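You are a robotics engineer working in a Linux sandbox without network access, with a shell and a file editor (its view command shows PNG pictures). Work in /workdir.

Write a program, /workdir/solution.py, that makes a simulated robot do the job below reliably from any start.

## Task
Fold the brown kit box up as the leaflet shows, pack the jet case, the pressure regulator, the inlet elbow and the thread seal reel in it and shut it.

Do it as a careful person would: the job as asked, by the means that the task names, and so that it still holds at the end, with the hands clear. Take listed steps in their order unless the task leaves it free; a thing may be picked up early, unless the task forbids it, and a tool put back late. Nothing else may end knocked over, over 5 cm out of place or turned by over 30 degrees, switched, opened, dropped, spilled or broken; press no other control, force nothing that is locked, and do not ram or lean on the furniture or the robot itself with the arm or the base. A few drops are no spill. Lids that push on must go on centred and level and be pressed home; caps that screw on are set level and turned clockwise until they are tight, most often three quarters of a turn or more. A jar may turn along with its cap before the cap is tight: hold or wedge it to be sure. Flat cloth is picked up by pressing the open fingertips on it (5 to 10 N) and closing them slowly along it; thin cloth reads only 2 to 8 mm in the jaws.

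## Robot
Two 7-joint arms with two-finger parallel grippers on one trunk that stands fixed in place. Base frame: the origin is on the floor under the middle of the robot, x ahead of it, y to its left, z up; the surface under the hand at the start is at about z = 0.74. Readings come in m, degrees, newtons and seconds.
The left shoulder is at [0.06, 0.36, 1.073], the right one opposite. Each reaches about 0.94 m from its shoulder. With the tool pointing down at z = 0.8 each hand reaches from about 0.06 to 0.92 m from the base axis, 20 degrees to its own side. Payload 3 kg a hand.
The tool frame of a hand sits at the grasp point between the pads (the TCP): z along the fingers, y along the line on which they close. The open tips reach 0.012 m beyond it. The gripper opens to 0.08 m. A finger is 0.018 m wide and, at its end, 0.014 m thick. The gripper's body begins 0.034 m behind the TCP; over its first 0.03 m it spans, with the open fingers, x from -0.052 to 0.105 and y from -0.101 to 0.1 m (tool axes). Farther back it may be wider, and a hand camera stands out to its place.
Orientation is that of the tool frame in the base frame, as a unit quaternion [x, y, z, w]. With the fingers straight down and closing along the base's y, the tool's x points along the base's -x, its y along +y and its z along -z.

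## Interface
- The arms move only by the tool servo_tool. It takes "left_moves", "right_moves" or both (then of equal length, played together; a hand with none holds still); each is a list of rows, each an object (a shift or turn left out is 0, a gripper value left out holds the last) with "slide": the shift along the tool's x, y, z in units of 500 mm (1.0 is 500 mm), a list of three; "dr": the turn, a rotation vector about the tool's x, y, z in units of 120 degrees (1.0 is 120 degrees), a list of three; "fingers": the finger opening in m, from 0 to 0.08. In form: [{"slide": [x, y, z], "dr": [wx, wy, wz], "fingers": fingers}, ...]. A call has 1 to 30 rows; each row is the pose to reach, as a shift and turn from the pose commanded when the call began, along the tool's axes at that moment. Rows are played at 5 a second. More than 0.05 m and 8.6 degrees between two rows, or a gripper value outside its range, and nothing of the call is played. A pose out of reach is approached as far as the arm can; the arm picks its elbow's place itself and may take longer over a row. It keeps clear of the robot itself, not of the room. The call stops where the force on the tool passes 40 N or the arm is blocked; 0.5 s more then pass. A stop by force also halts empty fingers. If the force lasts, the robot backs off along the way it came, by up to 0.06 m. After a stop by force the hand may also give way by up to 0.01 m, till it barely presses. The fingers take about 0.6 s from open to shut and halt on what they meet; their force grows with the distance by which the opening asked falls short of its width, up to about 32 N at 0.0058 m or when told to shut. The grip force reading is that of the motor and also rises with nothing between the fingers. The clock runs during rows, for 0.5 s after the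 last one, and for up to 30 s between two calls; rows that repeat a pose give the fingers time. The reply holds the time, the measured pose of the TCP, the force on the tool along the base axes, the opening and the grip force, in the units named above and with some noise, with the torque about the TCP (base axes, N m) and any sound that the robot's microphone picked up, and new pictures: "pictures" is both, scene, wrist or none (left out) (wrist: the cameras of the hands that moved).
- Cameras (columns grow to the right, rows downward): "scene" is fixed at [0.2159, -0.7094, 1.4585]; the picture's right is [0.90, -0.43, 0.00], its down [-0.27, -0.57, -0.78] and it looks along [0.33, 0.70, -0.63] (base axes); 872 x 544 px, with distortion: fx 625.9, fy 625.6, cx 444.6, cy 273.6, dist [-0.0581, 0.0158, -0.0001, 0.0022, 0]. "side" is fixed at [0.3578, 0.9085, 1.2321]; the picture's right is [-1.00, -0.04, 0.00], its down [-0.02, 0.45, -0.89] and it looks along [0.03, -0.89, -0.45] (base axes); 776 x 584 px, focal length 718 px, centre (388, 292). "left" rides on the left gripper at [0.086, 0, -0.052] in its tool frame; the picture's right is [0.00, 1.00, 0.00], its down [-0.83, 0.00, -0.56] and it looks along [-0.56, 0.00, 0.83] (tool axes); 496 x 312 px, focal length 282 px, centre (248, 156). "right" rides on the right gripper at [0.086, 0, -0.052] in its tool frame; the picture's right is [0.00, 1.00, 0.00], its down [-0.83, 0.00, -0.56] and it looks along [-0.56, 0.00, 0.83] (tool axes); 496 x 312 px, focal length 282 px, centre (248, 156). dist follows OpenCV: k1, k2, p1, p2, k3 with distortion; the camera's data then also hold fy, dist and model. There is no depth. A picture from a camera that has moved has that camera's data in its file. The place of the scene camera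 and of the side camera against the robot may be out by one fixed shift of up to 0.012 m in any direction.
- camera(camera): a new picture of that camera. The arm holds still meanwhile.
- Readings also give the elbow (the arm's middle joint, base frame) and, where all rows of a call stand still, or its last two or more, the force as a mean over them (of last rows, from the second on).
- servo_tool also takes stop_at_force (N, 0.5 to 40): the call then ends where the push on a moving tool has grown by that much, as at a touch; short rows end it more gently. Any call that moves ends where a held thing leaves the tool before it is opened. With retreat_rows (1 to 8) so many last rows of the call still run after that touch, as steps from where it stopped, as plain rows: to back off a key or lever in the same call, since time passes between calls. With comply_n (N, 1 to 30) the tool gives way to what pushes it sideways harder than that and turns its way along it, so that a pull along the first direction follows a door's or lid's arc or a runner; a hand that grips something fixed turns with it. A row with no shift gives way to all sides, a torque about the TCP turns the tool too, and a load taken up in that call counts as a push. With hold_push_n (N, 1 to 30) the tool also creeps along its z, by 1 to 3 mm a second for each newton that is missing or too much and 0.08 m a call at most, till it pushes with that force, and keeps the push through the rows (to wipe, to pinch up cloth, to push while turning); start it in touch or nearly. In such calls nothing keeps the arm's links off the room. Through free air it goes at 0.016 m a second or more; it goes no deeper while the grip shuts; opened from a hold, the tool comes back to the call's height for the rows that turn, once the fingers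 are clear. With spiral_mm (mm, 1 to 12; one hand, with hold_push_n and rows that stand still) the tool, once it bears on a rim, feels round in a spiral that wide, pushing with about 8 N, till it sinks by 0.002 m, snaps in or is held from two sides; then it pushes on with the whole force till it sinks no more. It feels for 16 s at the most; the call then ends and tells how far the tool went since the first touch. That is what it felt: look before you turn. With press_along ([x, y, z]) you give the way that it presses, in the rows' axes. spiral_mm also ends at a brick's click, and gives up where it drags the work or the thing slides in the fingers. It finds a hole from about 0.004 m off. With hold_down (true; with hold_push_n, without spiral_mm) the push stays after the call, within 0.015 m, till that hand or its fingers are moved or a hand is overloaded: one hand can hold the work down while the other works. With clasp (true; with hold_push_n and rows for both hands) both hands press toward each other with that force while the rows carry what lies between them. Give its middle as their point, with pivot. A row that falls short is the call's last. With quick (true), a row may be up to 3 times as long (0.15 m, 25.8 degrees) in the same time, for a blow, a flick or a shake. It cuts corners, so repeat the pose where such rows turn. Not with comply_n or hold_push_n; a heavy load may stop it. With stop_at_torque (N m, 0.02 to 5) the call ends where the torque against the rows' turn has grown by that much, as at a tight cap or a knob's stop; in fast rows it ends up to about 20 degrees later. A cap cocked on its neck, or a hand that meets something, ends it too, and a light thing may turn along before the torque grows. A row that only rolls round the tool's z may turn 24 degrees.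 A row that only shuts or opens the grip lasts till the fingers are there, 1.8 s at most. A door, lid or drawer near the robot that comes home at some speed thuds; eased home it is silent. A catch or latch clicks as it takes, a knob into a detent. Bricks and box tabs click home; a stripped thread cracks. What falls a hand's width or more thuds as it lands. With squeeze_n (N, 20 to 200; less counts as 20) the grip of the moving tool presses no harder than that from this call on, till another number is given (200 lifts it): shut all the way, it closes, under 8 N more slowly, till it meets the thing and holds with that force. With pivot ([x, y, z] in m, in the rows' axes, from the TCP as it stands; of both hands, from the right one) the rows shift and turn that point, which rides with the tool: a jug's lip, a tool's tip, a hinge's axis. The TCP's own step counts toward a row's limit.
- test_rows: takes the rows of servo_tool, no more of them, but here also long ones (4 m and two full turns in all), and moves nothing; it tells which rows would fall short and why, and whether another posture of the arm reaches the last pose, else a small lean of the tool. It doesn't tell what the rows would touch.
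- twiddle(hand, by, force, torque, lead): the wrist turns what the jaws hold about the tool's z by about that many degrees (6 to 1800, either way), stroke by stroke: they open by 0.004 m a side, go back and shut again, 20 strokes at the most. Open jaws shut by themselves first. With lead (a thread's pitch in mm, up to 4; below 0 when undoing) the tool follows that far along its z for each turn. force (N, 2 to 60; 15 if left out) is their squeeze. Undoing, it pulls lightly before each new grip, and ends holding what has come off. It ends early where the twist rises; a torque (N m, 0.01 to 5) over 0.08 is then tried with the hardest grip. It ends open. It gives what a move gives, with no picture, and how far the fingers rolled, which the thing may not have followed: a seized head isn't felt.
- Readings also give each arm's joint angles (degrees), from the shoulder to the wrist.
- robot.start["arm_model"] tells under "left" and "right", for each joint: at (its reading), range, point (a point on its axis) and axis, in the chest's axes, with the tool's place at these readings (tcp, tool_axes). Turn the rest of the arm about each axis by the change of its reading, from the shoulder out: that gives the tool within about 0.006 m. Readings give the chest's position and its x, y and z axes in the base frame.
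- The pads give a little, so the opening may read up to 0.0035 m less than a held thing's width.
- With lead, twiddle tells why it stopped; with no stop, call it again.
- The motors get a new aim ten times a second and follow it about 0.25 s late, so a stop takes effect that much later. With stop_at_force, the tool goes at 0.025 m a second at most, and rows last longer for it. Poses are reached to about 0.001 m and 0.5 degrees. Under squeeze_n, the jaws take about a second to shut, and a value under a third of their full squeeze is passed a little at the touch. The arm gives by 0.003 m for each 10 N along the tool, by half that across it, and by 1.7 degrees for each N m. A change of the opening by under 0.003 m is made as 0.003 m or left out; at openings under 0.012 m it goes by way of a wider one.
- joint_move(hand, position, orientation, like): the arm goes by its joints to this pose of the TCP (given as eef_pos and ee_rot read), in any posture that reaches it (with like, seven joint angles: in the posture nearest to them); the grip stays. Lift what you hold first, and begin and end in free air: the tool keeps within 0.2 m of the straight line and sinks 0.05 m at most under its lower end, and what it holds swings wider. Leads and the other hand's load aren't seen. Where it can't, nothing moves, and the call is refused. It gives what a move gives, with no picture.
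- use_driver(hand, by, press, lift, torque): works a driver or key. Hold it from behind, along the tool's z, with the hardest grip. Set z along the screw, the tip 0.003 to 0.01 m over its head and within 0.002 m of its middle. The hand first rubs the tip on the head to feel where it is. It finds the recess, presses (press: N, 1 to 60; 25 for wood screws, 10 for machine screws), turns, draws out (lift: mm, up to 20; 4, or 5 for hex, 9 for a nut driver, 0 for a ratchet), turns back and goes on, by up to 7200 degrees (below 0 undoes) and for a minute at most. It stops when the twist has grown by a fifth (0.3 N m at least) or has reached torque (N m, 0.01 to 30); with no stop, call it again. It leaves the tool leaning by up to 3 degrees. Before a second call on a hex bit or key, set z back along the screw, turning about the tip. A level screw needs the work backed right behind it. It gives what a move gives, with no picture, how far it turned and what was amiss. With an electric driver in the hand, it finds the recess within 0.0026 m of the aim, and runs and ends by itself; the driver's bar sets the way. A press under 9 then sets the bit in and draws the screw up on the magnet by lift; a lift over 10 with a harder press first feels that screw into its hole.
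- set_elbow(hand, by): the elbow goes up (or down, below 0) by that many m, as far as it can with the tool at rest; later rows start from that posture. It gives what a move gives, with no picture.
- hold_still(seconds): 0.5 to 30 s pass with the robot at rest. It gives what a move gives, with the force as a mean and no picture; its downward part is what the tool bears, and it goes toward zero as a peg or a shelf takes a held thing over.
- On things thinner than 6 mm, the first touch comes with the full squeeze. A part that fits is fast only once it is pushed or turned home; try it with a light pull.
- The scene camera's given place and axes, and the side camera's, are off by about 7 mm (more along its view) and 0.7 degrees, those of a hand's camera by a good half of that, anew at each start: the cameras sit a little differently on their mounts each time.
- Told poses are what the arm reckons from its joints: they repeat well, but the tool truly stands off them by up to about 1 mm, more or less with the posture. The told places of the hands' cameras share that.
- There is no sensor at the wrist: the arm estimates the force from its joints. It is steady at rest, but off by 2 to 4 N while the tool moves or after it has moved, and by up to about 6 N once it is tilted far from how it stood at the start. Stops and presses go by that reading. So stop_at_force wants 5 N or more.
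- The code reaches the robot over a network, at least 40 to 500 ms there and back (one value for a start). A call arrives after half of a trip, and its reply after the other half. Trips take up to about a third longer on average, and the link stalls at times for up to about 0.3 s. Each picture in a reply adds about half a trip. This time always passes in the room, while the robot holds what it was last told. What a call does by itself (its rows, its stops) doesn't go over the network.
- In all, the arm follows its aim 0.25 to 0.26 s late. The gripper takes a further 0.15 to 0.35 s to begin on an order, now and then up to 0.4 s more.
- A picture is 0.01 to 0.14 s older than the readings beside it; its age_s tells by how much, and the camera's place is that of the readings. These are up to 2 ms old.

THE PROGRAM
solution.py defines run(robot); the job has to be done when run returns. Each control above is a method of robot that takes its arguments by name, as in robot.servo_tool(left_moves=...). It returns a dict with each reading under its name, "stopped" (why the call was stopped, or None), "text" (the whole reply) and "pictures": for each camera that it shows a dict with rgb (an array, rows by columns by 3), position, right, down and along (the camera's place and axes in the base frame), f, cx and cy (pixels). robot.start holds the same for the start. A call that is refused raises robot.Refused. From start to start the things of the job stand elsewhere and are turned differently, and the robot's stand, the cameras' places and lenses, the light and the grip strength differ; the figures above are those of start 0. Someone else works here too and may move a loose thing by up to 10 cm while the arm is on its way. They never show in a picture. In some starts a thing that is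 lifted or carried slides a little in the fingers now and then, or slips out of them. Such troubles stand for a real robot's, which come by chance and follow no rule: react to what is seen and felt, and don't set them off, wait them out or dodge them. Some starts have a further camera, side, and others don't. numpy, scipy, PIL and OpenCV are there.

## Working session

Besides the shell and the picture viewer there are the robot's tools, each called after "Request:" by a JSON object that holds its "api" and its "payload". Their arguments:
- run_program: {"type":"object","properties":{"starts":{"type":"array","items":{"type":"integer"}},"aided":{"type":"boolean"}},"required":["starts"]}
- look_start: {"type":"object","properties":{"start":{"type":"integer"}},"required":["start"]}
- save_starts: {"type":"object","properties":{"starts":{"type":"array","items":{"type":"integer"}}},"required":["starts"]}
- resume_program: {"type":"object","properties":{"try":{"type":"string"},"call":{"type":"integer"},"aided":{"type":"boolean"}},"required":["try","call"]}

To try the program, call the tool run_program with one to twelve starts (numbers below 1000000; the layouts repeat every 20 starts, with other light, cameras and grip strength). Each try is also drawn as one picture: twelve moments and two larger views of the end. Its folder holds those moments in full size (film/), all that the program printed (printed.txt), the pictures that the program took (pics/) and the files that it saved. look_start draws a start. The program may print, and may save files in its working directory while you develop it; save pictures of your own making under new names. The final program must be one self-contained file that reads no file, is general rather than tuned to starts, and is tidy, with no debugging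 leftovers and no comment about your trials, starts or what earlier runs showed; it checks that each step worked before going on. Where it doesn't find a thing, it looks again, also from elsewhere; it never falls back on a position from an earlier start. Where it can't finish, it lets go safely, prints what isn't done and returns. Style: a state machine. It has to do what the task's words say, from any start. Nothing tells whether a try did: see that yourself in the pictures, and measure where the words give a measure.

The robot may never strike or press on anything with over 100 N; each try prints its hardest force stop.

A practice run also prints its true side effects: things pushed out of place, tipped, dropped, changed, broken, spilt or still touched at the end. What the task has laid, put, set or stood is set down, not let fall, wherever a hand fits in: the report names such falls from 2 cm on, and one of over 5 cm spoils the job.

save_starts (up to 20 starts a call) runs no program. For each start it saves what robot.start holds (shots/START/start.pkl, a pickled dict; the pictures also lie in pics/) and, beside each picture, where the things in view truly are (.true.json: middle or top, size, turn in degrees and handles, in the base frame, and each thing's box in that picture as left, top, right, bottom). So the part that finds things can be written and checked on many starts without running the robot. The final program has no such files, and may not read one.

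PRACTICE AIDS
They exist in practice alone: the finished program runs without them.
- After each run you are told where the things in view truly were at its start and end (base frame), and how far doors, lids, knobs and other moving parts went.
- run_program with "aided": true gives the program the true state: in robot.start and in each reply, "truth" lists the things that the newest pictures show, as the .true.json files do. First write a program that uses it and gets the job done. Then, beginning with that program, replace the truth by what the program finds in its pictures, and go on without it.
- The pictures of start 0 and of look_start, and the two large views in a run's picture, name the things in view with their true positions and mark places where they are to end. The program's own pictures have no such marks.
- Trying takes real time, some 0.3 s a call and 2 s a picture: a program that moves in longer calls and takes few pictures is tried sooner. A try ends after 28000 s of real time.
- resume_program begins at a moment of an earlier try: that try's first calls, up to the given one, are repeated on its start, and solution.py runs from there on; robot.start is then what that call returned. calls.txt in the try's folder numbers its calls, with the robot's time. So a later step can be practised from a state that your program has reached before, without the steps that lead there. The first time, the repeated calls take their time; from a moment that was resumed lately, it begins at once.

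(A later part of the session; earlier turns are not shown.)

```bash
cd /workdir && grep -n "def \|^class " p6_job.py
```

```text
24:def arc(radius, start, end, spacing=5):
28:def on_strip(front, bend, along):
33:def on_lid(slope, wall, along, out=0.0):
39:def flap_way(slope):
46:class Skills:
49:    def __init__(self, robot):
61:    def front(self):
65:    def back(self):
68:    def own_end(self, hand):
71:    def at(self, point, axes, offset=(0, 0, TIP), opening=None, step=FAST):
76:    def travel(self, goals):
81:    def rest(self, *hands):
89:    def make_way_for(self, hand):
94:    def look(self, hand):
97:    def overview(self, spread=0.3):
104:    def track(self, views, *scans):
117:    def viewpoint(self, hand, point, axes):
120:    def inspect(self, *scans):
130:    def check(self, hand, point, *scans):
137:    def expect(self, crease, least, complaint):
143:    def on_tips(self, point, axes, step):
147:    def hold_down(self, hand, point, axes, way=(), push=24):
162:    def lift_off(self, hand):
166:    def hold_tray(self):
173:    def finger(self, crease, out, camera_side, opening=OPEN):
179:    def catch_edge(self, hand, finger, u, z, push):
194:    def raise_edge(self, hand, name, finger, length, viewpoint):
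207:    def stand_up(self, hand, name, finger, length, angle=90):
214:    def fold_over(self, hand, finger, length, lowest):
227:    def fold_side(self, s):
244:    def fold_ear(self, s, e):
248:        def pose(angle, radius=0.05, aside=0.0, opening=None):
266:    def astride(self, y, z, tilt, gap, step=0.008):
270:    def crease_strip(self):
280:    def lever_strip(self, bend):
288:    def press_wall_top(self, hand):
299:    def on_flap(self, slope, tilt, opening=None, out=0.03, stretch=0.0):
304:    def take_flap(self):
321:    def crease_flap(self, slope):
328:    def lift_cover(self):
341:    def flatten_cover(self):
349:    def check_cover(self):
356:    def pinch_card(self, hand):
361:    def near_work_place(self, tolerance):
365:    def slide_to_work_place(self):
379:    def note_parts(self, views, grid):
388:    def search_parts(self, names, views=()):
397:    def choose_grip(self, hand, name):
404:        def cost(grip):
419:    def pick(self, hand, name):
444:    def carry(self, *poses, touch=None):
458:    def set_down(self, pose):
466:    def set_aside(self):
475:    def check_packed(self):
486:    def work_zone(self):
495:    def free_spot(self, name, zone):
512:class Job(Skills):
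515:    def survey(self):
530:    def calibrate(self):
544:    def clear(self):
557:    def near_side(self):
561:    def shift(self):
568:    def far_side(self):
572:    def ears(self):
583:    def front_wall(self):
599:    def roll_over(self):
632:    def back_wall(self):
638:    def wings(self):
656:    def flap(self):
664:    def pack(self):
691:    def raise_lid(self):
700:    def shut(self):
704:        def behind(slope, wall, along, lean=42, step=0.015):
708:        def tuck(y, z, lean=19, step=0.01):
743:    def verify(self):
751:    def let_go(self):
766:    def relocate(self):
773:    def run(self, state='survey'):
793:    def give_up(self, state):
810:def run(robot):
```

```bash
cd /workdir && sed -n 1,400p p6_job.py
```

```text
# ---------------------------------------------------------------- the job

POSE = {'x': 0.01, 'y': 0.01, 'yaw': 3}                 # how far a loose box may be from where it was
FROM_BACK = rot(X, -40) @ upright(-Y)                   # a hand that holds down and leans out of the way
FROM_FRONT = rot(X, 40) @ upright(Y)
REST = {hand: Pose(vec(0.48, 0.42 * side, TABLE + 0.3), DOWN) for hand, side in SIDE.items()}
ON_WALL = rot(X, 38) @ upright(-Y)
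WALL_TOP = vec(0, -0.075, 0.053)
LID = FLAP_Y - LID_Y
FLAP = FLAP_EDGE - FLAP_Y
WING = 0.0425
HANDLE_X = 0.05                                         # where the flap is pinched
STRIP = [{'front': float(front), 'top': min(bend, 90.0), 'inner': max(bend - 90.0, 0.0)}
         for front in range(0, 91, 6) for bend in range(0, 181, 15)]
LOCKED = {'front': 89.0, 'top': 88.0, 'inner': 91.0}
COVER = [{'back': 0.0, 'lid': 0.0, crease: float(angle), 'flap': float(flap)}
         for crease in ('back', 'lid') for angle in range(0, 61, 3) for flap in range(0, 91, 10)]
AJAR = [{'back': float(back), 'lid': float(lid), 'flap': 88.0 if back + lid > 165 else 50.0}
        for back in range(12, 89, 4) for lid in range(2, back + 9, 6)]
PART_TIP = 0.008                                        # height of the finger tips over a part's foot
LOW, OVER = 0.032, 0.068                                # how high a part is carried over the table and over the box


def arc(radius, start, end, spacing=5):
    return [(radius * cos(a), radius * sin(a)) for a in np.linspace(start, end, int(abs(end - start) / spacing) + 2)]


def on_strip(front, bend, along):
    """How far out from the base and how high a point of the inner wall is."""
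    return WALL * cos(front) + along * cos(front + bend), WALL * sin(front) + along * sin(front + bend)


def on_lid(slope, wall, along, out=0.0):
    """A point of the lid, given the slope of the lid and of the back wall."""
    return vec(0, BASE_Y + 0.051 * cos(wall) + along * cos(slope) - out * sin(slope),
               0.001 + 0.051 * sin(wall) + along * sin(slope) + out * cos(slope))


def flap_way(slope):
    """How the back hand presses a raised lid and then its flap flat, with the fingers clear of the flap's edge."""
    stages = [(s, s + 55) for s in np.linspace(slope, 0, 5)] + [(0, flap) for flap in (45, 35, 25, 15)]
    return [(on_lid(s, s, LID) + 0.032 * vec(0, cos(flap), sin(flap)), rot(X, -np.clip(78 - flap, 0, 40)) @ upright(-Y))
            for s, flap in stages]


class Skills:
    """What the states are made of: looking, holding down, folding and carrying."""

    def __init__(self, robot):
        self.arms = Arms(robot)
        self.mounts = {hand: np.zeros(6) for hand in HANDS}
        self.box = self.site = None
        self.parts = {}             # name: (place, turn)
        self.packed = []
        self.load = None            # (hand, part, pose in which it was picked)
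        self.visits = dict.fromkeys(STEPS, 0)
        self.holding = set()        # the hands that press the box down
        self.scans = ()             # the creases that the present step may leave at any angle

    @property
    def front(self):
        return 'right' if self.box.flip > 0 else 'left'

    @property
    def back(self):
        return 'left' if self.box.flip > 0 else 'right'

    def own_end(self, hand):
        return Y if hand == self.back else -Y

    def at(self, point, axes, offset=(0, 0, TIP), opening=None, step=FAST):
        """The pose that puts the tool's point offset on a point of the box frame."""
        return Pose(self.box.world(vec(*point) - axes @ vec(*offset)),
                    self.box.axes() @ axes @ np.diag([1, self.box.flip, 1]), opening, step)

    def travel(self, goals):
        for hand in set(goals) & self.holding:
            self.lift_off(hand)
        self.arms.travel(goals, max(0.10, self.box.height() + 0.05) if self.box else 0.15)

    def rest(self, *hands):
        """Take hands out of each other's way."""
        goals = {hand: REST[hand] for hand in hands if np.linalg.norm(self.arms.aim[hand].place - REST[hand].place) > 0.005}
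        if goals:
            self.travel(goals)
        for hand in goals:
            self.arms.mend_posture(hand)

    def make_way_for(self, hand):
        self.rest(*[other for other in HANDS if other != hand])

    # looking

    def look(self, hand):
        return View(self.arms.picture(hand), hand, self.mounts, self.arms.width(hand))

    def overview(self, spread=0.3):
        views = []
        for lean, x, z in ((30, 0.50, 1.17), (8, 0.52, 1.15)):
            self.travel({hand: Pose(vec(x, spread * SIDE[hand], z), rot(Y, lean) @ DOWN, 0.0) for hand in HANDS})
            views += [self.look(hand) for hand in HANDS]
        return views

    def track(self, views, *scans):
        """Bring the model up to date.  Each scan lists the angles at which some creases may be."""
        scanned = {name for candidates in scans for name in candidates[0]}
        pose = {key: slack * (0.4 if self.holding else 1) for key, slack in POSE.items()}
        box = fit_box(views, self.box, pose, (0.015, 0.008, 0.004), unknown=scanned)[0]
        for candidates in scans:
            box = likeliest(views, box, candidates, self.site)
        creases = {name: 4 for name in PANELS if abs(box.state[name]) > 2 or name in scanned}
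        box, agreeing = fit_box(views, box, {**pose, **creases}, (0.008, 0.004, 0.002))
        if agreeing < 20 or share_of_table(views, box) > 0.06:
            raise Trouble('the box is not where it was')
        self.box = box

    def viewpoint(self, hand, point, axes):
        return made_easy(self.at(point, axes, opening=0.0), hand)

    def inspect(self, *scans):
        """Look at the whole box from both ends."""
        self.scans = scans
        height = max(0.16, self.box.height() + 0.07)
        self.travel({self.front: self.viewpoint(self.front, (-0.02, -0.16, height), rot(Z, 60) @ DOWN),
                     self.back: self.viewpoint(self.back, (-0.02, 0.28, height), rot(Z, -60) @ DOWN)})
        for hand in HANDS:
            self.arms.mend_posture(hand)
        self.track([self.look(hand) for hand in HANDS], *scans)

    def check(self, hand, point, *scans):
        """Look at some creases with one hand, from over a point of the box frame."""
        self.travel({hand: self.viewpoint(hand, point, upright(self.own_end(hand)))})
        view = self.look(hand)
        self.track([view], *scans)
        return view

    def expect(self, crease, least, complaint):
        if self.box.state[crease] < least:
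            raise Trouble(complaint)

    # holding down

    def on_tips(self, point, axes, step):
        """The pose that puts the lower edges of both open finger tips on a point."""
        return self.at(point, axes, (HALF if axes[2, 0] < -0.01 else -HALF, 0, TIP), OPEN, step)

    def hold_down(self, hand, point, axes, way=(), push=24):
        """Press on a point with both finger tips, coming by way of some other (point, axes)."""
        point = vec(*point)
        way = [*way, (point + Z * 0.008, axes)]
        self.travel({hand: self.on_tips(*way[0], FAST).shifted(Z * 0.02)._replace(opening=OPEN)})
        depth = 0.005
        self.arms.move(hand, *[self.on_tips(*place, 0.012) for place in way],
                       *[self.on_tips(point + Z * z, axes, step) for z, step in ((0.002, 0.002), (-0.002, 0.001), (-depth, 0.002))])
        while self.arms.force(hand)[2] < push - 2.5 and depth < 0.015:
            depth += min((push - self.arms.force(hand)[2]) / 3000, 0.004)
            self.arms.move(hand, self.on_tips(point - Z * depth, axes, 0.002))
        if self.arms.force(hand)[2] < push / 2:
            raise Trouble('the box is not under the hand')
        self.holding.add(hand)

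    def lift_off(self, hand):
        self.holding.remove(hand)
        self.arms.move(hand, self.arms.aim[hand].shifted(Z * 0.014, 0.005))

    def hold_tray(self):
        """The front hand presses the front wall down, along the arc on which the tray may have tipped."""
        if self.front not in self.holding:
            self.hold_down(self.front, WALL_TOP, ON_WALL, [(WALL_TOP + (0, 0.009, 0.022), ON_WALL)], 22)

    # folding

    def finger(self, crease, out, camera_side, opening=OPEN):
        """A function that puts the inner edge of the outer finger tip so far out and up from a crease."""
        axes = rot(np.cross(Z, out), np.degrees(0.0025 / opening)) @ upright(camera_side)
        edge = (0, np.sign(axes[:, 1] @ out) * opening / 2, TIP)
        return lambda u, z, step=0.01: self.at(crease + out * u + Z * (z + 0.0005), axes, edge, opening, step)

    def catch_edge(self, hand, finger, u, z, push):
        """Press a finger pad against the edge at u and z with that force.  Returns how far in it was sent."""
        height = z - 0.005 if z > 0.013 else -0.001
        self.travel({hand: finger(u + 0.008, height + 0.013, FAST)})
        self.arms.move(hand, finger(u + 0.008, height + 0.004, 0.005), finger(u + 0.008, height, 0.001),
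                       finger(u + 0.004, height, 0.002))
        outward = unit(finger(1, 0).place - finger(0, 0).place)
        free, overlap = self.arms.force(hand) @ outward, 0.004
        while True:
            self.arms.move(hand, finger(u - overlap, height, 0.002))
            lack = push + free - self.arms.force(hand) @ outward
            if lack < 1.5 or overlap > 0.011:
                return overlap
            overlap += min(lack / 2500, 0.003)

    def raise_edge(self, hand, name, finger, length, viewpoint):
        """Lift a flat panel by the friction of a finger pad on its edge, till it stays off the table."""
        for _ in range(7):
            if self.box.state[name] > 22:
                return
            overlap = self.catch_edge(hand, finger, length, 0, 0.75 / length)
            way = [(length - np.interp(angle, (20, 45), (overlap, 0.005))) * vec(cos(angle), sin(angle))
                   for angle in range(0, 71, 5)]
            self.arms.move(hand, *[finger(*p) for p in way], finger(0.6 * length, length + 0.005),
                           finger(length + 0.007, length + 0.005, FAST))
            self.check(hand, viewpoint, angles(name, 0, 60))
        self.expect(name, 22, 'a panel does not come off the table')

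    def stand_up(self, hand, name, finger, length, angle=90):
        """Hook a raised panel by its edge and bring it upright."""
        start = np.clip(self.box.state[name] - 10, 18, 60)
        way = [(u, z - 0.011) for u, z in arc(length, start, angle, 8)]
        self.travel({hand: finger(way[0][0] + 0.01, way[0][1], FAST)})
        self.arms.move(hand, *[finger(*p) for p in way])

    def fold_over(self, hand, finger, length, lowest):
        """Push an upright panel inward and down to that height, from where it springs back to upright."""
        radius = length - 0.012
        self.arms.move(hand, *[finger(u + 0.001, z + 0.002, 0.008) for u, z in arc(radius, 90, 156, 12)])
        for z in np.arange(0.013, 0.002, -0.002):
            self.arms.move(hand, finger(-radius, z, 0.002))
            if (self.arms.measured(hand).place[2] < finger(-radius, lowest).place[2]
                    or np.linalg.norm(self.arms.force(hand)) > 30):
                break
        self.arms.wait(0.5)
        self.arms.move(hand, *[finger(u + 0.002, z + 0.004, 0.015) for u, z in arc(radius + 0.004, 165, 65, 20)],
                       finger(0.025, length + 0.02, FAST))

    def fold_side(self, s):
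        hand, name, length = self.back, ('side', s), SIDE_EDGE - SIDE_X
        viewpoint = (0, 0.2, 0.16)
        ears = [{('ear', s, -1): float(angle), ('ear', s, 1): float(angle)} for angle in range(-48, 1, 4)]
        self.inspect(angles(name, 0, 100), ears)
        if self.box.state[name] > 78:
            return
        self.hold_down(self.front, (-0.02 * s, -0.123, CARD), rot(X, 45) @ upright(Y), push=29)
        self.check(hand, viewpoint)
        finger = self.finger(vec(s * SIDE_X, -0.017, 0), s * X, Y)
        self.raise_edge(hand, name, finger, length, viewpoint)
        self.stand_up(hand, name, finger, length)
        self.fold_over(hand, finger, length, 0.0175)
        self.box = self.box.but({name: 88.0, **ears[6]})
        self.check(hand, viewpoint, angles(name, 30, 100), ears)
        self.expect(name, 76, 'a side does not stay up')

    def fold_ear(self, s, e):
        """Pinch an ear and turn it well past square.  An ear that stood out would block its wall."""
        hand, name = self.front, ('ear', s, e)

        def pose(angle, radius=0.05, aside=0.0, opening=None):
            along, out = vec(-s * sin(angle), e * cos(angle), 0), vec(s * cos(angle), e * sin(angle), 0)
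            return self.at(vec(s * SIDE_X, e * EAR_Y, 0.033) + radius * along + aside * out, upright(s * along),
                           opening=opening, step=0.02)

        # Near the crease the open fingers take the ear in at any angle, and meet its face, not its edge.
        start = np.clip(self.box.state[name], 15, 70)
        self.travel({hand: pose(start, 0.024, 0.01, OPEN)})
        self.arms.grip(hand, 0.03)
        self.arms.move(hand, pose(start, 0.03)._replace(step=0.006), pose(start))
        self.pinch_card(hand)
        self.box = self.box.but({name: 50.0})
        self.arms.move(hand, *[pose(angle, opening=0.0) for angle in np.linspace(start, 156, 19)])
        self.arms.wait(4.0)
        self.arms.move(hand, *[pose(angle, opening=0.0) for angle in np.linspace(148, 96, 8)])
        self.arms.grip(hand, 0.03)
        self.box = self.box.but({name: 90.0})

    def astride(self, y, z, tilt, gap, step=0.008):
        """The pose astride the front wall that puts the inner edge of the outer finger tip at y and z."""
        return self.at((0, y, z), rot(X, tilt) @ DOWN, (0, -gap / 2, TIP), gap, step)

    def crease_strip(self):
        """Lift the inner wall's edge on a finger pad, pushing so that the strip creases at the wall top."""
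        hand, finger = self.front, self.finger(vec(0, -BASE_Y, 0), -Y, -X)
        _, y, z = self.box.spot('inner', 0, FRONT_EDGE)
        self.catch_edge(hand, finger, -y - BASE_Y, z, 8)
        way = arc(0.1, 0, 40) + [on_strip(*p) for p in ((25, 45, 0.051), (35, 70, 0.05), (47, 86, 0.049), (58, 88, 0.048))]
        self.arms.move(hand, *[finger(*p) for p in way if p[1] > z - 0.013 or p[0] < 0])
        self.arms.wait(0.5)
        self.arms.move(hand, finger(0.03, 0.09, 0.015), finger(0.08, 0.105, 0.03))

    def lever_strip(self, bend):
        """Raise a front wall that has stayed down by a finger under the creased inner wall."""
        way = [on_strip(front, bend, 0.034) for front in np.linspace(max(self.box.state['front'], 2), 66, 10)]
        self.travel({self.front: self.astride(-0.21, way[0][1], 40, OPEN, 0.03)})
        self.arms.move(self.front, *[self.astride(-BASE_Y - u, z, 40, OPEN) for u, z in way])
        self.arms.wait(0.5)
        self.arms.move(self.front, self.astride(-0.2, 0.09, 40, OPEN, 0.02))

    def press_wall_top(self, hand):
        """Squeeze the doubled wall, ease the grip till the fingers only guide it, and press down with the palm."""
        self.arms.grip(hand, 0.0)
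        self.arms.wait(0.5)
        if self.arms.width(hand) > 0.012:
            raise Trouble('the inner wall does not close on the ears')
        self.arms.grip(hand, 0.0085)
        for _ in range(8):
            if self.arms.force(hand)[2] < 22:
                self.arms.move(hand, self.arms.aim[hand].shifted(Z * -0.002, 0.001))

    def on_flap(self, slope, tilt, opening=None, out=0.03, stretch=0.0):
        """The pose that pinches the flap, tilted toward the tray, with lid and back wall at that slope."""
        lean = rot(X, tilt)
        return self.at(on_lid(slope, slope, LID + stretch) + lean @ Z * out + X * HANDLE_X, lean @ DOWN, (0, 0, 0), opening, 0.02)

    def take_flap(self):
        """The front hand holds the lid on the table; the back hand stands the flap up and pinches it."""
        hand, viewpoint = self.back, (0, 0.33, 0.13)
        self.inspect(COVER)
        if self.box.state['back'] + self.box.state['lid'] > 12:
            self.flatten_cover()
        self.hold_down(self.front, (-0.01, 0.155, CARD), FROM_FRONT)
        self.box = self.box.but({'back': 0.0, 'lid': 0.0})
        self.check(hand, viewpoint, angles('flap', 0, 70))
        finger = self.finger(vec(HANDLE_X, FLAP_Y, 0), Y, -X, 0.06)
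        self.raise_edge(hand, 'flap', finger, FLAP, viewpoint)
        self.stand_up(hand, 'flap', finger, FLAP)
        self.arms.move(hand, finger(0.001, 0.02), self.on_flap(0, 0, 0.03))
        self.arms.grip(hand, 0.007)
        self.lift_off(self.front)       # the grip shifts the box a little, which would jam a hand that holds it
        self.pinch_card(hand)

    def crease_flap(self, slope):
        """Bend the pinched flap only so far that it will still press on the front wall from inside."""
        self.arms.move(self.back, *[self.on_flap(slope, slope + bend, stretch=0.001) for bend in range(-17, 16, 8)])
        self.arms.wait(1.0)
        self.arms.move(self.back, *[self.on_flap(slope, slope + bend) for bend in (2, -10, -22)])
        self.box = self.box.but({'flap': 55.0})

    def lift_cover(self):
        """Raise the back wall by the pinched flap and let it down as far as it springs back."""
        # Holding the flap open spares the lid's crease, so that it is the back wall's that gives.
        self.arms.move(self.back, self.on_flap(0, -22))
        self.travel({self.front: self.at((0, -0.12, 0.12), ON_WALL)})
        self.hold_tray()
        way = [self.on_flap(slope, np.interp(slope, (24, 80), (-24, 10)), stretch=np.interp(slope, (30, 60), (0.002, 0)))
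               for slope in range(8, 89, 8)]
        self.arms.move(self.back, *way)
        self.arms.wait(1.0)
        self.arms.move(self.back, *way[-2:2:-1])
        self.box = self.box.but({'back': 30.0, 'flap': 36.0})

    def flatten_cover(self):
        """The back hand presses lid and flap onto the table and stays on the flap."""
        slope = self.box.state['back'] + self.box.state['lid']
        if slope > 4:
            self.hold_tray()
        self.hold_down(self.back, (0, 0.308, CARD), FROM_BACK, flap_way(slope), 29)
        self.box = self.box.but({'back': 0.0, 'lid': 0.0, 'flap': 0.0})

    def check_cover(self):
        """Let go of the flap and see from the near side that the back wall keeps the lid off the table."""
        self.arms.grip(self.back, 0.05)
        self.travel({self.back: self.viewpoint(self.back, (-0.07, 0.19, 0.23), DOWN)})
        self.track([self.look(self.back)], COVER)
        self.expect('back', 18, 'the back wall is not creased')

    def pinch_card(self, hand):
        self.arms.grip(hand, 0.0)
        if not 0.001 < self.arms.width(hand) < 0.005:
            raise Trouble('the card is not between the fingers')

    def near_work_place(self, tolerance):
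        goal = self.site.work_place(self.box.flip)
        return all(abs(self.box.state[key] - goal.state[key]) < tolerance * POSE[key] for key in POSE)

    def slide_to_work_place(self):
        """Slide the box by its near side to where both hands can work all round it."""
        hand = self.back if self.box.state['y'] * self.box.flip > -0.25 else self.front
        handle, axes = (-SIDE_X - 0.001, 0.025, 0.029), upright(self.own_end(hand))
        goal = self.site.work_place(self.box.flip)
        self.make_way_for(hand)
        self.travel({hand: self.at(handle, axes, opening=0.05, step=0.02)})
        self.pinch_card(hand)
        self.box = self.box.but({key: goal.state[key] for key in POSE})
        self.arms.move(hand, self.at(handle, axes, step=0.01))
        self.arms.grip(hand, 0.04)

    # the parts

    def note_parts(self, views, grid):
        found = {}
        for view in views:
            for name, sighting in find_parts(view, self.box, self.site, grid).items():
                if name not in found or sighting[0] < found[name][0]:
                    found[name] = sighting
        self.parts.update({name: sighting[1:] for name, sighting in found.items()})
        return found

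    def search_parts(self, names, views=()):
        """Look over the whole table, from one place after another, till those parts are found."""
        missing = set(names) - set(self.note_parts(views, TABLE_GRID))
        for spread in (0.3, 0.45, 0.18):
            if missing:
                missing -= set(self.note_parts(self.overview(spread), TABLE_GRID))
        if missing:
            raise Trouble(f'the {" and the ".join(sorted(missing))} cannot be found')

    def choose_grip(self, hand, name):
        """The pose on a part that keeps fingers and hand off everything else; upright where the arm can reach so."""
        kind, (place, turn) = PARTS[name], self.parts[name]
        standing = [face for face in footprint(self.box) if face[:, 2].max() > TABLE + 0.012]
```

```bash
cd /workdir && sed -n 400,811p p6_job.py
```

```text
        standing = [face for face in footprint(self.box) if face[:, 2].max() > TABLE + 0.012]
        to_box = ROOM.distance_to(ROOM.paint(standing))
        others = [other for key, (other, _) in self.parts.items() if key != name]

        def cost(grip):
            inward = np.degrees(SIDE[hand] * lean_and_yaw(grip.axes, hand)[2])
            fingers = grip.place + np.outer((1, -1), grip.axes[:, 1]) * (kind.width / 2 + 0.018)
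            body = grip.place + HAND_OUTLINE @ grip.axes.T
            room = min(np.linalg.norm(finger[:2] - other) - 0.04 for finger in fingers for other in others)
            return (abs(inward + 30) / 180 + 5 * (not -170 < inward < 95) + 3 * abs(grip.axes[2, 0])
                    + 60 * max(0, 0.305 - np.linalg.norm(to_wrist(grip.withdrawn(0.085), hand)))
                    + 60 * max(0, np.linalg.norm(to_wrist(grip, hand)) - 0.79) + 100 * max(0, 0.015 - room)
                    + 150 * max(0, 0.025 - ROOM.read(self.site.to_stand, body).min())
                    + 10 * max(0, 0.02 - ROOM.read(to_box, fingers).min()) + 10 * max(0, 0.01 - ROOM.read(to_box, body).min()))

        return min((Pose(vec(*place, TABLE + PART_TIP + TIP) + rot(Z, turn) @ vec(*point, 0),
                         rot(Z, turn + direction + half_turn) @ rot(Y, lean) @ DOWN)
                    for point, direction in kind.grips for half_turn in (-90, 90) for lean in (0, -12, 12, 24)), key=cost)

    def pick(self, hand, name):
        """Take a part from where it now is."""
        kind = PARTS[name]
        opening = min(OPEN, kind.width + 0.024)
        for _ in range(5):
            grip = self.choose_grip(hand, name)
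            self.travel({hand: grip.withdrawn(0.085)._replace(opening=OPEN)})
            near = Grid(grip.place[:2] - 0.14, grip.place[:2] + 0.14, 0.001)
            if name not in self.note_parts([self.look(hand)], near):
                self.search_parts([name])
                self.rest(*HANDS)
                continue
            earlier, grip = grip, self.choose_grip(hand, name)
            if np.linalg.norm(grip.place - earlier.place) < 0.012:
                break
        else:
            raise Trouble(f'the {name} is not where it was seen')
        self.arms.move(hand, grip.withdrawn(0.06)._replace(opening=opening), grip.withdrawn(0.022, 0.02))
        if self.arms.move(hand, grip._replace(step=0.005), touch=10):
            raise Trouble(f'a finger met something by the {name}')
        self.arms.grip(hand, 0.0)
        if abs(self.arms.width(hand) - kind.width) > 0.006:
            raise Trouble(f'the {name} is not between the fingers')
        self.load = (hand, name, self.arms.aim[hand])

    def carry(self, *poses, touch=None):
        """Move with the part in the fingers, noting where it gets to."""
        hand, name, _ = self.load
        before = self.arms.measured(hand)
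        try:
            self.arms.move(hand, *poses, touch=touch, laden=True)
        finally:
            (place, turn), after = self.parts[name], self.arms.measured(hand)
            swing = after.axes @ before.axes.T
            self.parts[name] = (after.place[:2] + swing[:2, :2] @ (place - before.place[:2]),
                                turn + np.degrees(np.arctan2(swing[1, 0], swing[0, 0])))
        if self.arms.width(hand) < 0.3 * PARTS[name].width:
            raise Trouble(f'the {name} slipped out')

    def set_down(self, pose):
        hand = self.load[0]
        self.carry(pose.shifted(Z * 0.016, 0.02))
        self.carry(pose.shifted(Z * 0.0005, 0.003), touch=8)
        self.load = None
        self.arms.grip(hand, min(OPEN, self.arms.width(hand) + 0.008))
        self.arms.move(hand, self.arms.aim[hand].shifted(Z * 0.03, 0.015), self.arms.aim[hand].shifted(Z * 0.08))

    def set_aside(self):
        """Put the held part on the nearest free spot."""
        hand, name, grip = self.load
        swing = rot(Z, -np.degrees(lean_and_yaw(grip.axes, hand)[2]))
        spot = self.free_spot(name, self.work_zone())
        goal = Pose(vec(*spot, 0) + swing @ (grip.place - vec(*self.parts[name][0], 0)), swing @ grip.axes)
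        self.carry(grip.shifted(Z * LOW, 0.016), goal.shifted(Z * LOW, 0.03))
        self.set_down(goal)

    def check_packed(self):
        """See that every part that was put into the box lies in its place."""
        hand = min(HANDS, key=lambda key: np.linalg.norm(self.arms.aim[key].place - self.box.origin()))
        self.make_way_for(hand)
        view = self.check(hand, 0.04 * self.own_end(hand) + 0.2 * Z)
        for name in self.packed:
            spots = self.box.world(disc(0.014) + (*PARTS[name].slot, PARTS[name].seen_at))
            if sample(foreign(view, self.box), view.project(spots)[0][None]).mean() < 0.4:
                self.packed.remove(name)
                raise Trouble(f'the {name} is not in its place')

    def work_zone(self):
        """Distance to what the blank and the fingers will sweep while the box is folded."""
        goal = self.site.work_place(self.box.flip)
        swept = [goal.world(rectangle(-0.175, 0.175, -0.28, 0.38)), self.box.world(rectangle(-0.19, 0, -0.01, 0.06))]
        for share in np.linspace(0, 1, 8):
            swept += footprint(goal.but({key: goal.state[key] + share * (self.box.state[key] - goal.state[key])
                                         for key in POSE}))
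        return ROOM.distance_to(ROOM.paint(swept))

    def free_spot(self, name, zone):
        """The nearest place for a part that is out of the way and easy to reach."""
        spots = ROOM.points
        reach = np.linalg.norm(np.abs(spots) - (0.06, 0.36), axis=-1)
        cost = np.linalg.norm(spots - self.parts[name][0], axis=-1)
        lacks = [3 * (0.06 - zone), 3 * (0.05 - self.site.to_edge), 0.13 - self.site.to_stand, 0.37 - reach,
                 reach - 0.7, 0.15 - np.abs(spots[..., 1]), 10 * (0.02 - self.site.to_edge)]
        lacks += [0.11 - np.linalg.norm(spots - place, axis=-1) for key, (place, _) in self.parts.items() if key != name]
        cost += 30 * sum(np.maximum(lack, 0) for lack in lacks)
        return spots[np.unravel_index(np.argmin(cost), cost.shape)]


TABLE_GRID = Grid((0.15, -0.85), (0.95, 0.85), 0.002)
HAND_OUTLINE = np.array([(0.105, 0, -0.05), (-0.052, 0, -0.05)]
                        + [(x, y, -0.05) for x in (-0.03, 0.03) for y in (-0.1, -0.05, 0.05, 0.1)])


class Job(Skills):
    """The state machine.  Each state looks first, does what is left of its step and names the next state."""

    def survey(self):
        for spread in (0.3, 0.18, 0.42):
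            views = self.overview(spread)
            try:
                self.box = search_box(views, [Box(0, 0, yaw, flip) for flip in (1, -1) for yaw in range(-90, 90, 3)])
                self.track(views)
                break
            except Trouble:
                self.box = None
        else:
            raise Trouble('the blank cannot be found')
        self.site = Site(views, self.box)
        self.search_parts(PARTS, views)
        return 'calibrate'

    def calibrate(self):
        """Measure how the cameras sit on the hands, from views of the flat blank with the wrists turned."""
        views = []
        for yaw, x, height in ((-90, 0, 0.2), (-90, 0, 0.08), (0, -0.08, 0.2), (60, -0.04, 0.13)):
            self.travel({hand: made_easy(Pose(self.box.world((x, y, height + TIP)), rot(Z, yaw * SIDE[hand]) @ DOWN, OPEN), hand)
                         for hand, y in ((self.front, -0.14), (self.back, 0.26))})
            views += [self.look(hand) for hand in HANDS]
        box, agreeing = fit_box(views, self.box, POSE, (0.02, 0.012, 0.006, 0.003, 0.002), HANDS)
        if agreeing < 200 or max(share_of_table([view], box) for view in views) > 0.06:
            self.mounts.update({hand: np.zeros(6) for hand in HANDS})
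            raise Trouble('the blank has moved')
        self.box = box
        return 'clear'

    def clear(self):
        """Set aside the parts that lie where the box is to be folded."""
        zone = self.work_zone()
        in_the_way = [name for name, (place, _) in self.parts.items() if ROOM.read(zone, place) < 0.042]
        if not in_the_way:
            return 'near_side'
        name = max(in_the_way, key=lambda key: abs(self.parts[key][0][1]))
        hand = 'left' if self.free_spot(name, zone)[1] > 0 else 'right'
        self.make_way_for(hand)
        self.pick(hand, name)
        self.set_aside()
        return 'clear'

    def near_side(self):
        self.fold_side(-1)
        return 'shift'

    def shift(self):
        self.inspect()
        if self.near_work_place(1.5):
            return 'far_side'
        self.slide_to_work_place()
        return 'shift'

    def far_side(self):
        self.fold_side(1)
        return 'ears'

    def ears(self):
        names = [('ear', s, e) for e in (-1, 1) for s in (1, -1)]
        self.inspect(*[angles(name, -48, 95) for name in names if self.box.state[name] >= 60])
        left = [name for name in names if self.box.state[name] < 60]
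        if left:
            self.hold_down(self.back, (0, 0.265, CARD), FROM_BACK)
            for _, s, e in left:
                self.fold_ear(s, e)
            return 'ears'
        return 'front_wall'

    def front_wall(self):
        """Crease the front wall and the wall top far enough for the fingers to get astride them."""
        self.inspect(STRIP)
        self.hold_down(self.back, (0, 0.122, CARD), FROM_BACK, push=16)
        for _ in range(4):
            self.check(self.front, (0, -0.2, 0.17), STRIP)
            bend = self.box.state['top'] + self.box.state['inner']
            if bend < 28:
                self.crease_strip()
            elif self.box.state['front'] < 18:
                self.lever_strip(min(bend, 60))
            else:
                return 'roll_over'
            self.box = self.box.but({'front': 25.0, 'top': 45.0, 'inner': 0.0})
        raise Trouble('the front wall does not come up')

    def roll_over(self):
        """One finger stands the front wall up, the other rolls the inner wall over the ears; the palm presses the tabs home."""
        hand, astride = self.front, self.astride
        if self.box.state['front'] < 80:
            self.arms.clicks = 0
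        height = np.clip(self.box.spot('front', 0, -LID_Y)[2] - 0.002, 0.016, 0.028)
        closing = [(-0.080, 0.03, 25, 0.052), (-0.081, 0.03, 15, 0.044), (-0.081, 0.024, 0, 0.034),
                   (-0.081, 0.018, 0, 0.024), (-0.0825, 0.009, 0, 0.024)]
        if self.box.state['front'] > 36 and self.box.state['top'] + self.box.state['inner'] > 60:
            # The upper finger passes over an inner wall that has been rolled before, and catches it later.
            way = [(-0.15, height, 40, OPEN), (-0.105, 0.028, 40, OPEN),
                   *[(-0.081, 0.04, 40, gap) for gap in (OPEN, 0.075, 0.07, 0.065, 0.06)], *closing[:3]]
        else:
            way = [(-0.15, height, 40, 0.06), (-0.081, 0.028, 40, 0.06), closing[0]]
        self.travel({hand: astride(-0.21, *way[0][1:], step=0.03)})
        self.arms.move(hand, *[astride(*p) for p in way])
        self.lift_off(self.back)        # from here on the box has to follow the fingers
        self.arms.move(hand, *[astride(*p) for p in closing if p not in way])
        for y, gap in ((-0.082, 0.02), (-0.081, 0.016), (-0.080, 0.012)):
            self.arms.move(hand, astride(y, 0.009, 0, gap))
        for _ in range(3):
            self.press_wall_top(hand)
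            if self.arms.clicks >= 2:
                break
        x, y, _ = self.box.world(Y * (self.box.local(self.arms.measured(hand).place) - WALL_TOP))
        self.box = self.box.but({'x': x, 'y': y, **LOCKED})         # the wall is where the fingers hold it
        self.arms.grip(hand, 0.03)
        self.check(hand, (0, -0.2, 0.17), STRIP)
        if self.box.state['front'] < 80 or (self.arms.clicks < 2 and self.visits['roll_over'] < 3):
            raise Trouble('the tabs have not clicked home')
        self.box = self.box.but(LOCKED)
        return 'back_wall'

    def back_wall(self):
        self.take_flap()
        self.lift_cover()
        self.check_cover()
        return 'wings'

    def wings(self):
        hand = self.front
        if hand not in self.holding:
            self.inspect(COVER, *[angles(('wing', s), 0, 100) for s in (1, -1)])
        self.flatten_cover()
        for s in (1, -1):
            name, viewpoint = ('wing', s), (0.04 * s, 0.09, 0.16)
            finger = self.finger(vec(s * WING_X, 0.208, 0), s * X, -Y)
            self.check(hand, viewpoint, angles(name, 0, 100))
            if self.box.state[name] < 85:
                self.raise_edge(hand, name, finger, WING, viewpoint)
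                self.stand_up(hand, name, finger, WING)
                self.fold_over(hand, finger, WING, 0.008)
                self.box = self.box.but({name: 96.0})
                self.check(hand, viewpoint, angles(name, 30, 110))
            self.expect(name, 85, 'a wing does not stay in')
        return 'flap'

    def flap(self):
        self.take_flap()
        self.crease_flap(0)
        self.arms.grip(self.back, 0.05)
        self.inspect(COVER)
        self.expect('flap', 40, 'the flap does not stay in')
        return 'pack'

    def pack(self):
        """Put the next part in its place, carrying it low till it nears the box."""
        if self.packed:
            self.check_packed()
        left = [name for name in PARTS if name not in self.packed]
        if not left:
            return 'raise_lid'
        name, kind = left[0], PARTS[left[0]]
        hand = 'left' if self.parts[name][0][1] > self.box.state['y'] + 0.1 * self.box.flip else 'right'
        self.make_way_for(hand)
        self.pick(hand, name)
        grip, place = self.arms.aim[hand], self.parts[name][0]
        if abs(grip.axes[2, 0]) > 0.1:          # only an upright hand fits into the box
            self.set_aside()
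            return 'pack'
        goal = self.at((*kind.slot, CARD + PART_TIP), upright(self.own_end(hand)) if kind.across else DOWN)
        goal = goal.shifted(goal.axes @ grip.axes.T @ vec(*(grip.place[:2] - place), 0))
        end, height = (0.42, self.box.height() + 0.02) if hand == self.back else (-0.15, OVER)
        way = [grip]
        if self.box.local(grip.place)[1] / end > 1:
            way.append(Pose(self.box.world((0, end, PART_TIP + TIP)), goal.axes))
        self.carry(*[pose.shifted(Z * LOW, step) for pose, step in zip(way, (0.016, 0.03))],
                   way[-1].shifted(Z * height, 0.03), goal.shifted(Z * height, 0.03), goal.shifted(Z * OVER, 0.02))
        self.set_down(goal)
        self.packed.append(name)
        return 'pack'

    def raise_lid(self):
        """Bring the lid so far off the table that a finger gets behind it."""
        self.take_flap()
        self.lift_cover()
        self.crease_flap(30)
        self.check_cover()
        self.expect('flap', 40, 'the flap does not stay in')
        return 'shut'

    def shut(self):
        """The back hand swings the lid over; the front hand steadies the tray and tucks the flap in."""
        front, back = self.front, self.back

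        def behind(slope, wall, along, lean=42, step=0.015):
            edge = HALF if slope + lean > 180 else -HALF
            return self.at(on_lid(slope, wall, along, -0.001), rot(X, -lean) @ upright(Y), (edge, 0, TIP), 0.07, step)

        def tuck(y, z, lean=19, step=0.01):
            return self.at((0, y, z), rot(X, lean) @ upright(-Y), (-HALF, 0, TIP), OPEN, step)

        if front not in self.holding:
            self.inspect(AJAR)
            if self.box.state['back'] < 18:
                return 'raise_lid'
            self.hold_tray()
        if self.box.state['back'] + self.box.state['lid'] < 60:
            way = [behind(19, 19, 0.22, 45, 0.03), behind(19, 19, 0.14, 45, 0.02), *[behind(*p, 45) for p in (
                (35, 35, 0.135), (50, 50, 0.13), (65, 65, 0.125), (80, 80, 0.115), (88, 88, 0.09), (92, 90, 0.075),
                (102, 90, 0.07), (110, 90, 0.07), (120, 90, 0.07))]]
        else:
            # A lid that has been shut before is pushed at its hinge, or its wings would land on the ears.
            way = [behind(20, 20, 0.06).shifted(Z * 0.017), *[behind(wall + 45, wall, 0.014, step=0.008) for wall in range(50, 91, 10)],
                   behind(135, 90, 0.04, step=0.008)]
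        self.travel({back: way[0]})
        self.arms.move(back, *way[1:], behind(135, 90, 0.07))
        self.lift_off(front)
        self.arms.move(front, tuck(-0.125, 0.08, 30, 0.03), tuck(-0.125, 0.08))
        self.arms.move(back, *[behind(slope, 90, 0.054, step=0.005) for slope in (140, 150, 158)])
        self.arms.move(front, *[tuck(*p) for p in ((-0.10, 0.075), (-0.091, 0.073), (-0.087, 0.068), (-0.082, 0.065),
                                                   (-0.076, 0.063), (-0.069, 0.062), (-0.063, 0.061))])
        self.arms.play({back: [behind(slope, 90, 0.054, step=0.002) for slope in (167, 173)],
                        front: [tuck(-0.064, 0.061), tuck(-0.069, 0.061)]})
        if np.linalg.norm(self.arms.force(back)) > 18:
            raise Trouble('the flap is caught on the front wall')
        self.arms.move(front, tuck(-0.1, 0.075), tuck(-0.2, 0.12, step=FAST))
        self.arms.move(back, behind(177, 90, 0.054, 25, 0.004), behind(180, 90, 0.054, 15, 0.004))
        for _ in range(2 * self.visits['verify']):
            self.arms.wait(30)          # a lid that has sprung open is held till its creases have eased
        self.arms.move(back, self.arms.aim[back].shifted(Z * 0.02, 0.004))
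        self.box = self.box.but({'back': 89.0, 'lid': 90.0, 'flap': 88.0, ('wing', 1): 92.0, ('wing', -1): 92.0})
        return 'verify'

    def verify(self):
        self.inspect(AJAR)
        if self.box.state['back'] + self.box.state['lid'] < 172:
            print('The lid does not stay shut.')
            return 'shut'
        self.rest(*HANDS)
        return None

    def let_go(self):
        """Put a held part back, open the fingers and draw both hands up and away."""
        if self.load:
            hand, name, grip = self.load
            self.arms.wait(1.0)
            if self.arms.width(hand) > 0.3 * PARTS[name].width:
                now, over = self.arms.aim[hand], grip.shifted(Z * max(LOW, self.box.height() + 0.02), 0.03)
                self.carry(now.shifted(Z * (over.place[2] - now.place[2]), 0.02), over)
                self.set_down(grip)
            self.load = None
        for hand in sorted(HANDS, key=lambda key: key in self.holding):     # a hand that holds the box down goes last
            among_parts = self.packed and np.all(np.abs(self.box.local(self.arms.aim[hand].place)) < (0.09, 0.07, 0.045))
            self.arms.grip(hand, min(OPEN, self.arms.width(hand) + 0.01) if among_parts else OPEN)
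            self.rest(hand)

    def relocate(self):
        """Find the box again, wherever it has got to."""
        views = self.overview()
        yaw = self.box.state['yaw']
        self.box = search_box(views, [self.box.but({'yaw': yaw + turn}) for turn in range(-45, 46, 3)])
        self.track(views, *self.scans)

    def run(self, state='survey'):
        troubled = False
        while state:
            self.visits[state] += 1
            if self.visits[state] > (16 if state in ('clear', 'pack') else 6):
                return self.give_up(state)
            try:
                if troubled:
                    self.let_go()
                    if self.box:
                        self.relocate()
                    if state in IN_PLACE and not self.near_work_place(4):
                        self.slide_to_work_place()
                    troubled = False
                state = getattr(self, state)()
            except (Trouble, self.arms.robot.Refused) as trouble:
                print(f'{STEPS[state]}: {trouble}')
                state, troubled = BEGIN_AGAIN.get(state, state), True
        print('The box is folded, packed and shut.')

    def give_up(self, state):
        try:
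            self.let_go()
        except (Trouble, self.arms.robot.Refused) as trouble:
            print(f'letting go: {trouble}')
        print('Not done:', ', '.join(list(STEPS.values())[list(STEPS).index(state):]))


STEPS = {'survey': 'finding the things', 'calibrate': 'measuring the blank', 'clear': 'making room',
         'near_side': 'the near side', 'shift': 'placing the blank', 'far_side': 'the far side', 'ears': 'the ears',
         'front_wall': 'the front wall', 'roll_over': 'locking the front wall',
         'back_wall': 'the back wall', 'wings': 'the wings', 'flap': 'the flap',
         'pack': 'packing', 'raise_lid': 'raising the lid', 'shut': 'shutting the lid', 'verify': 'checking the lid'}
BEGIN_AGAIN = {'roll_over': 'front_wall'}
IN_PLACE = list(STEPS)[list(STEPS).index('far_side'):list(STEPS).index('shut')]


def run(robot):
    Job(robot).run()
```

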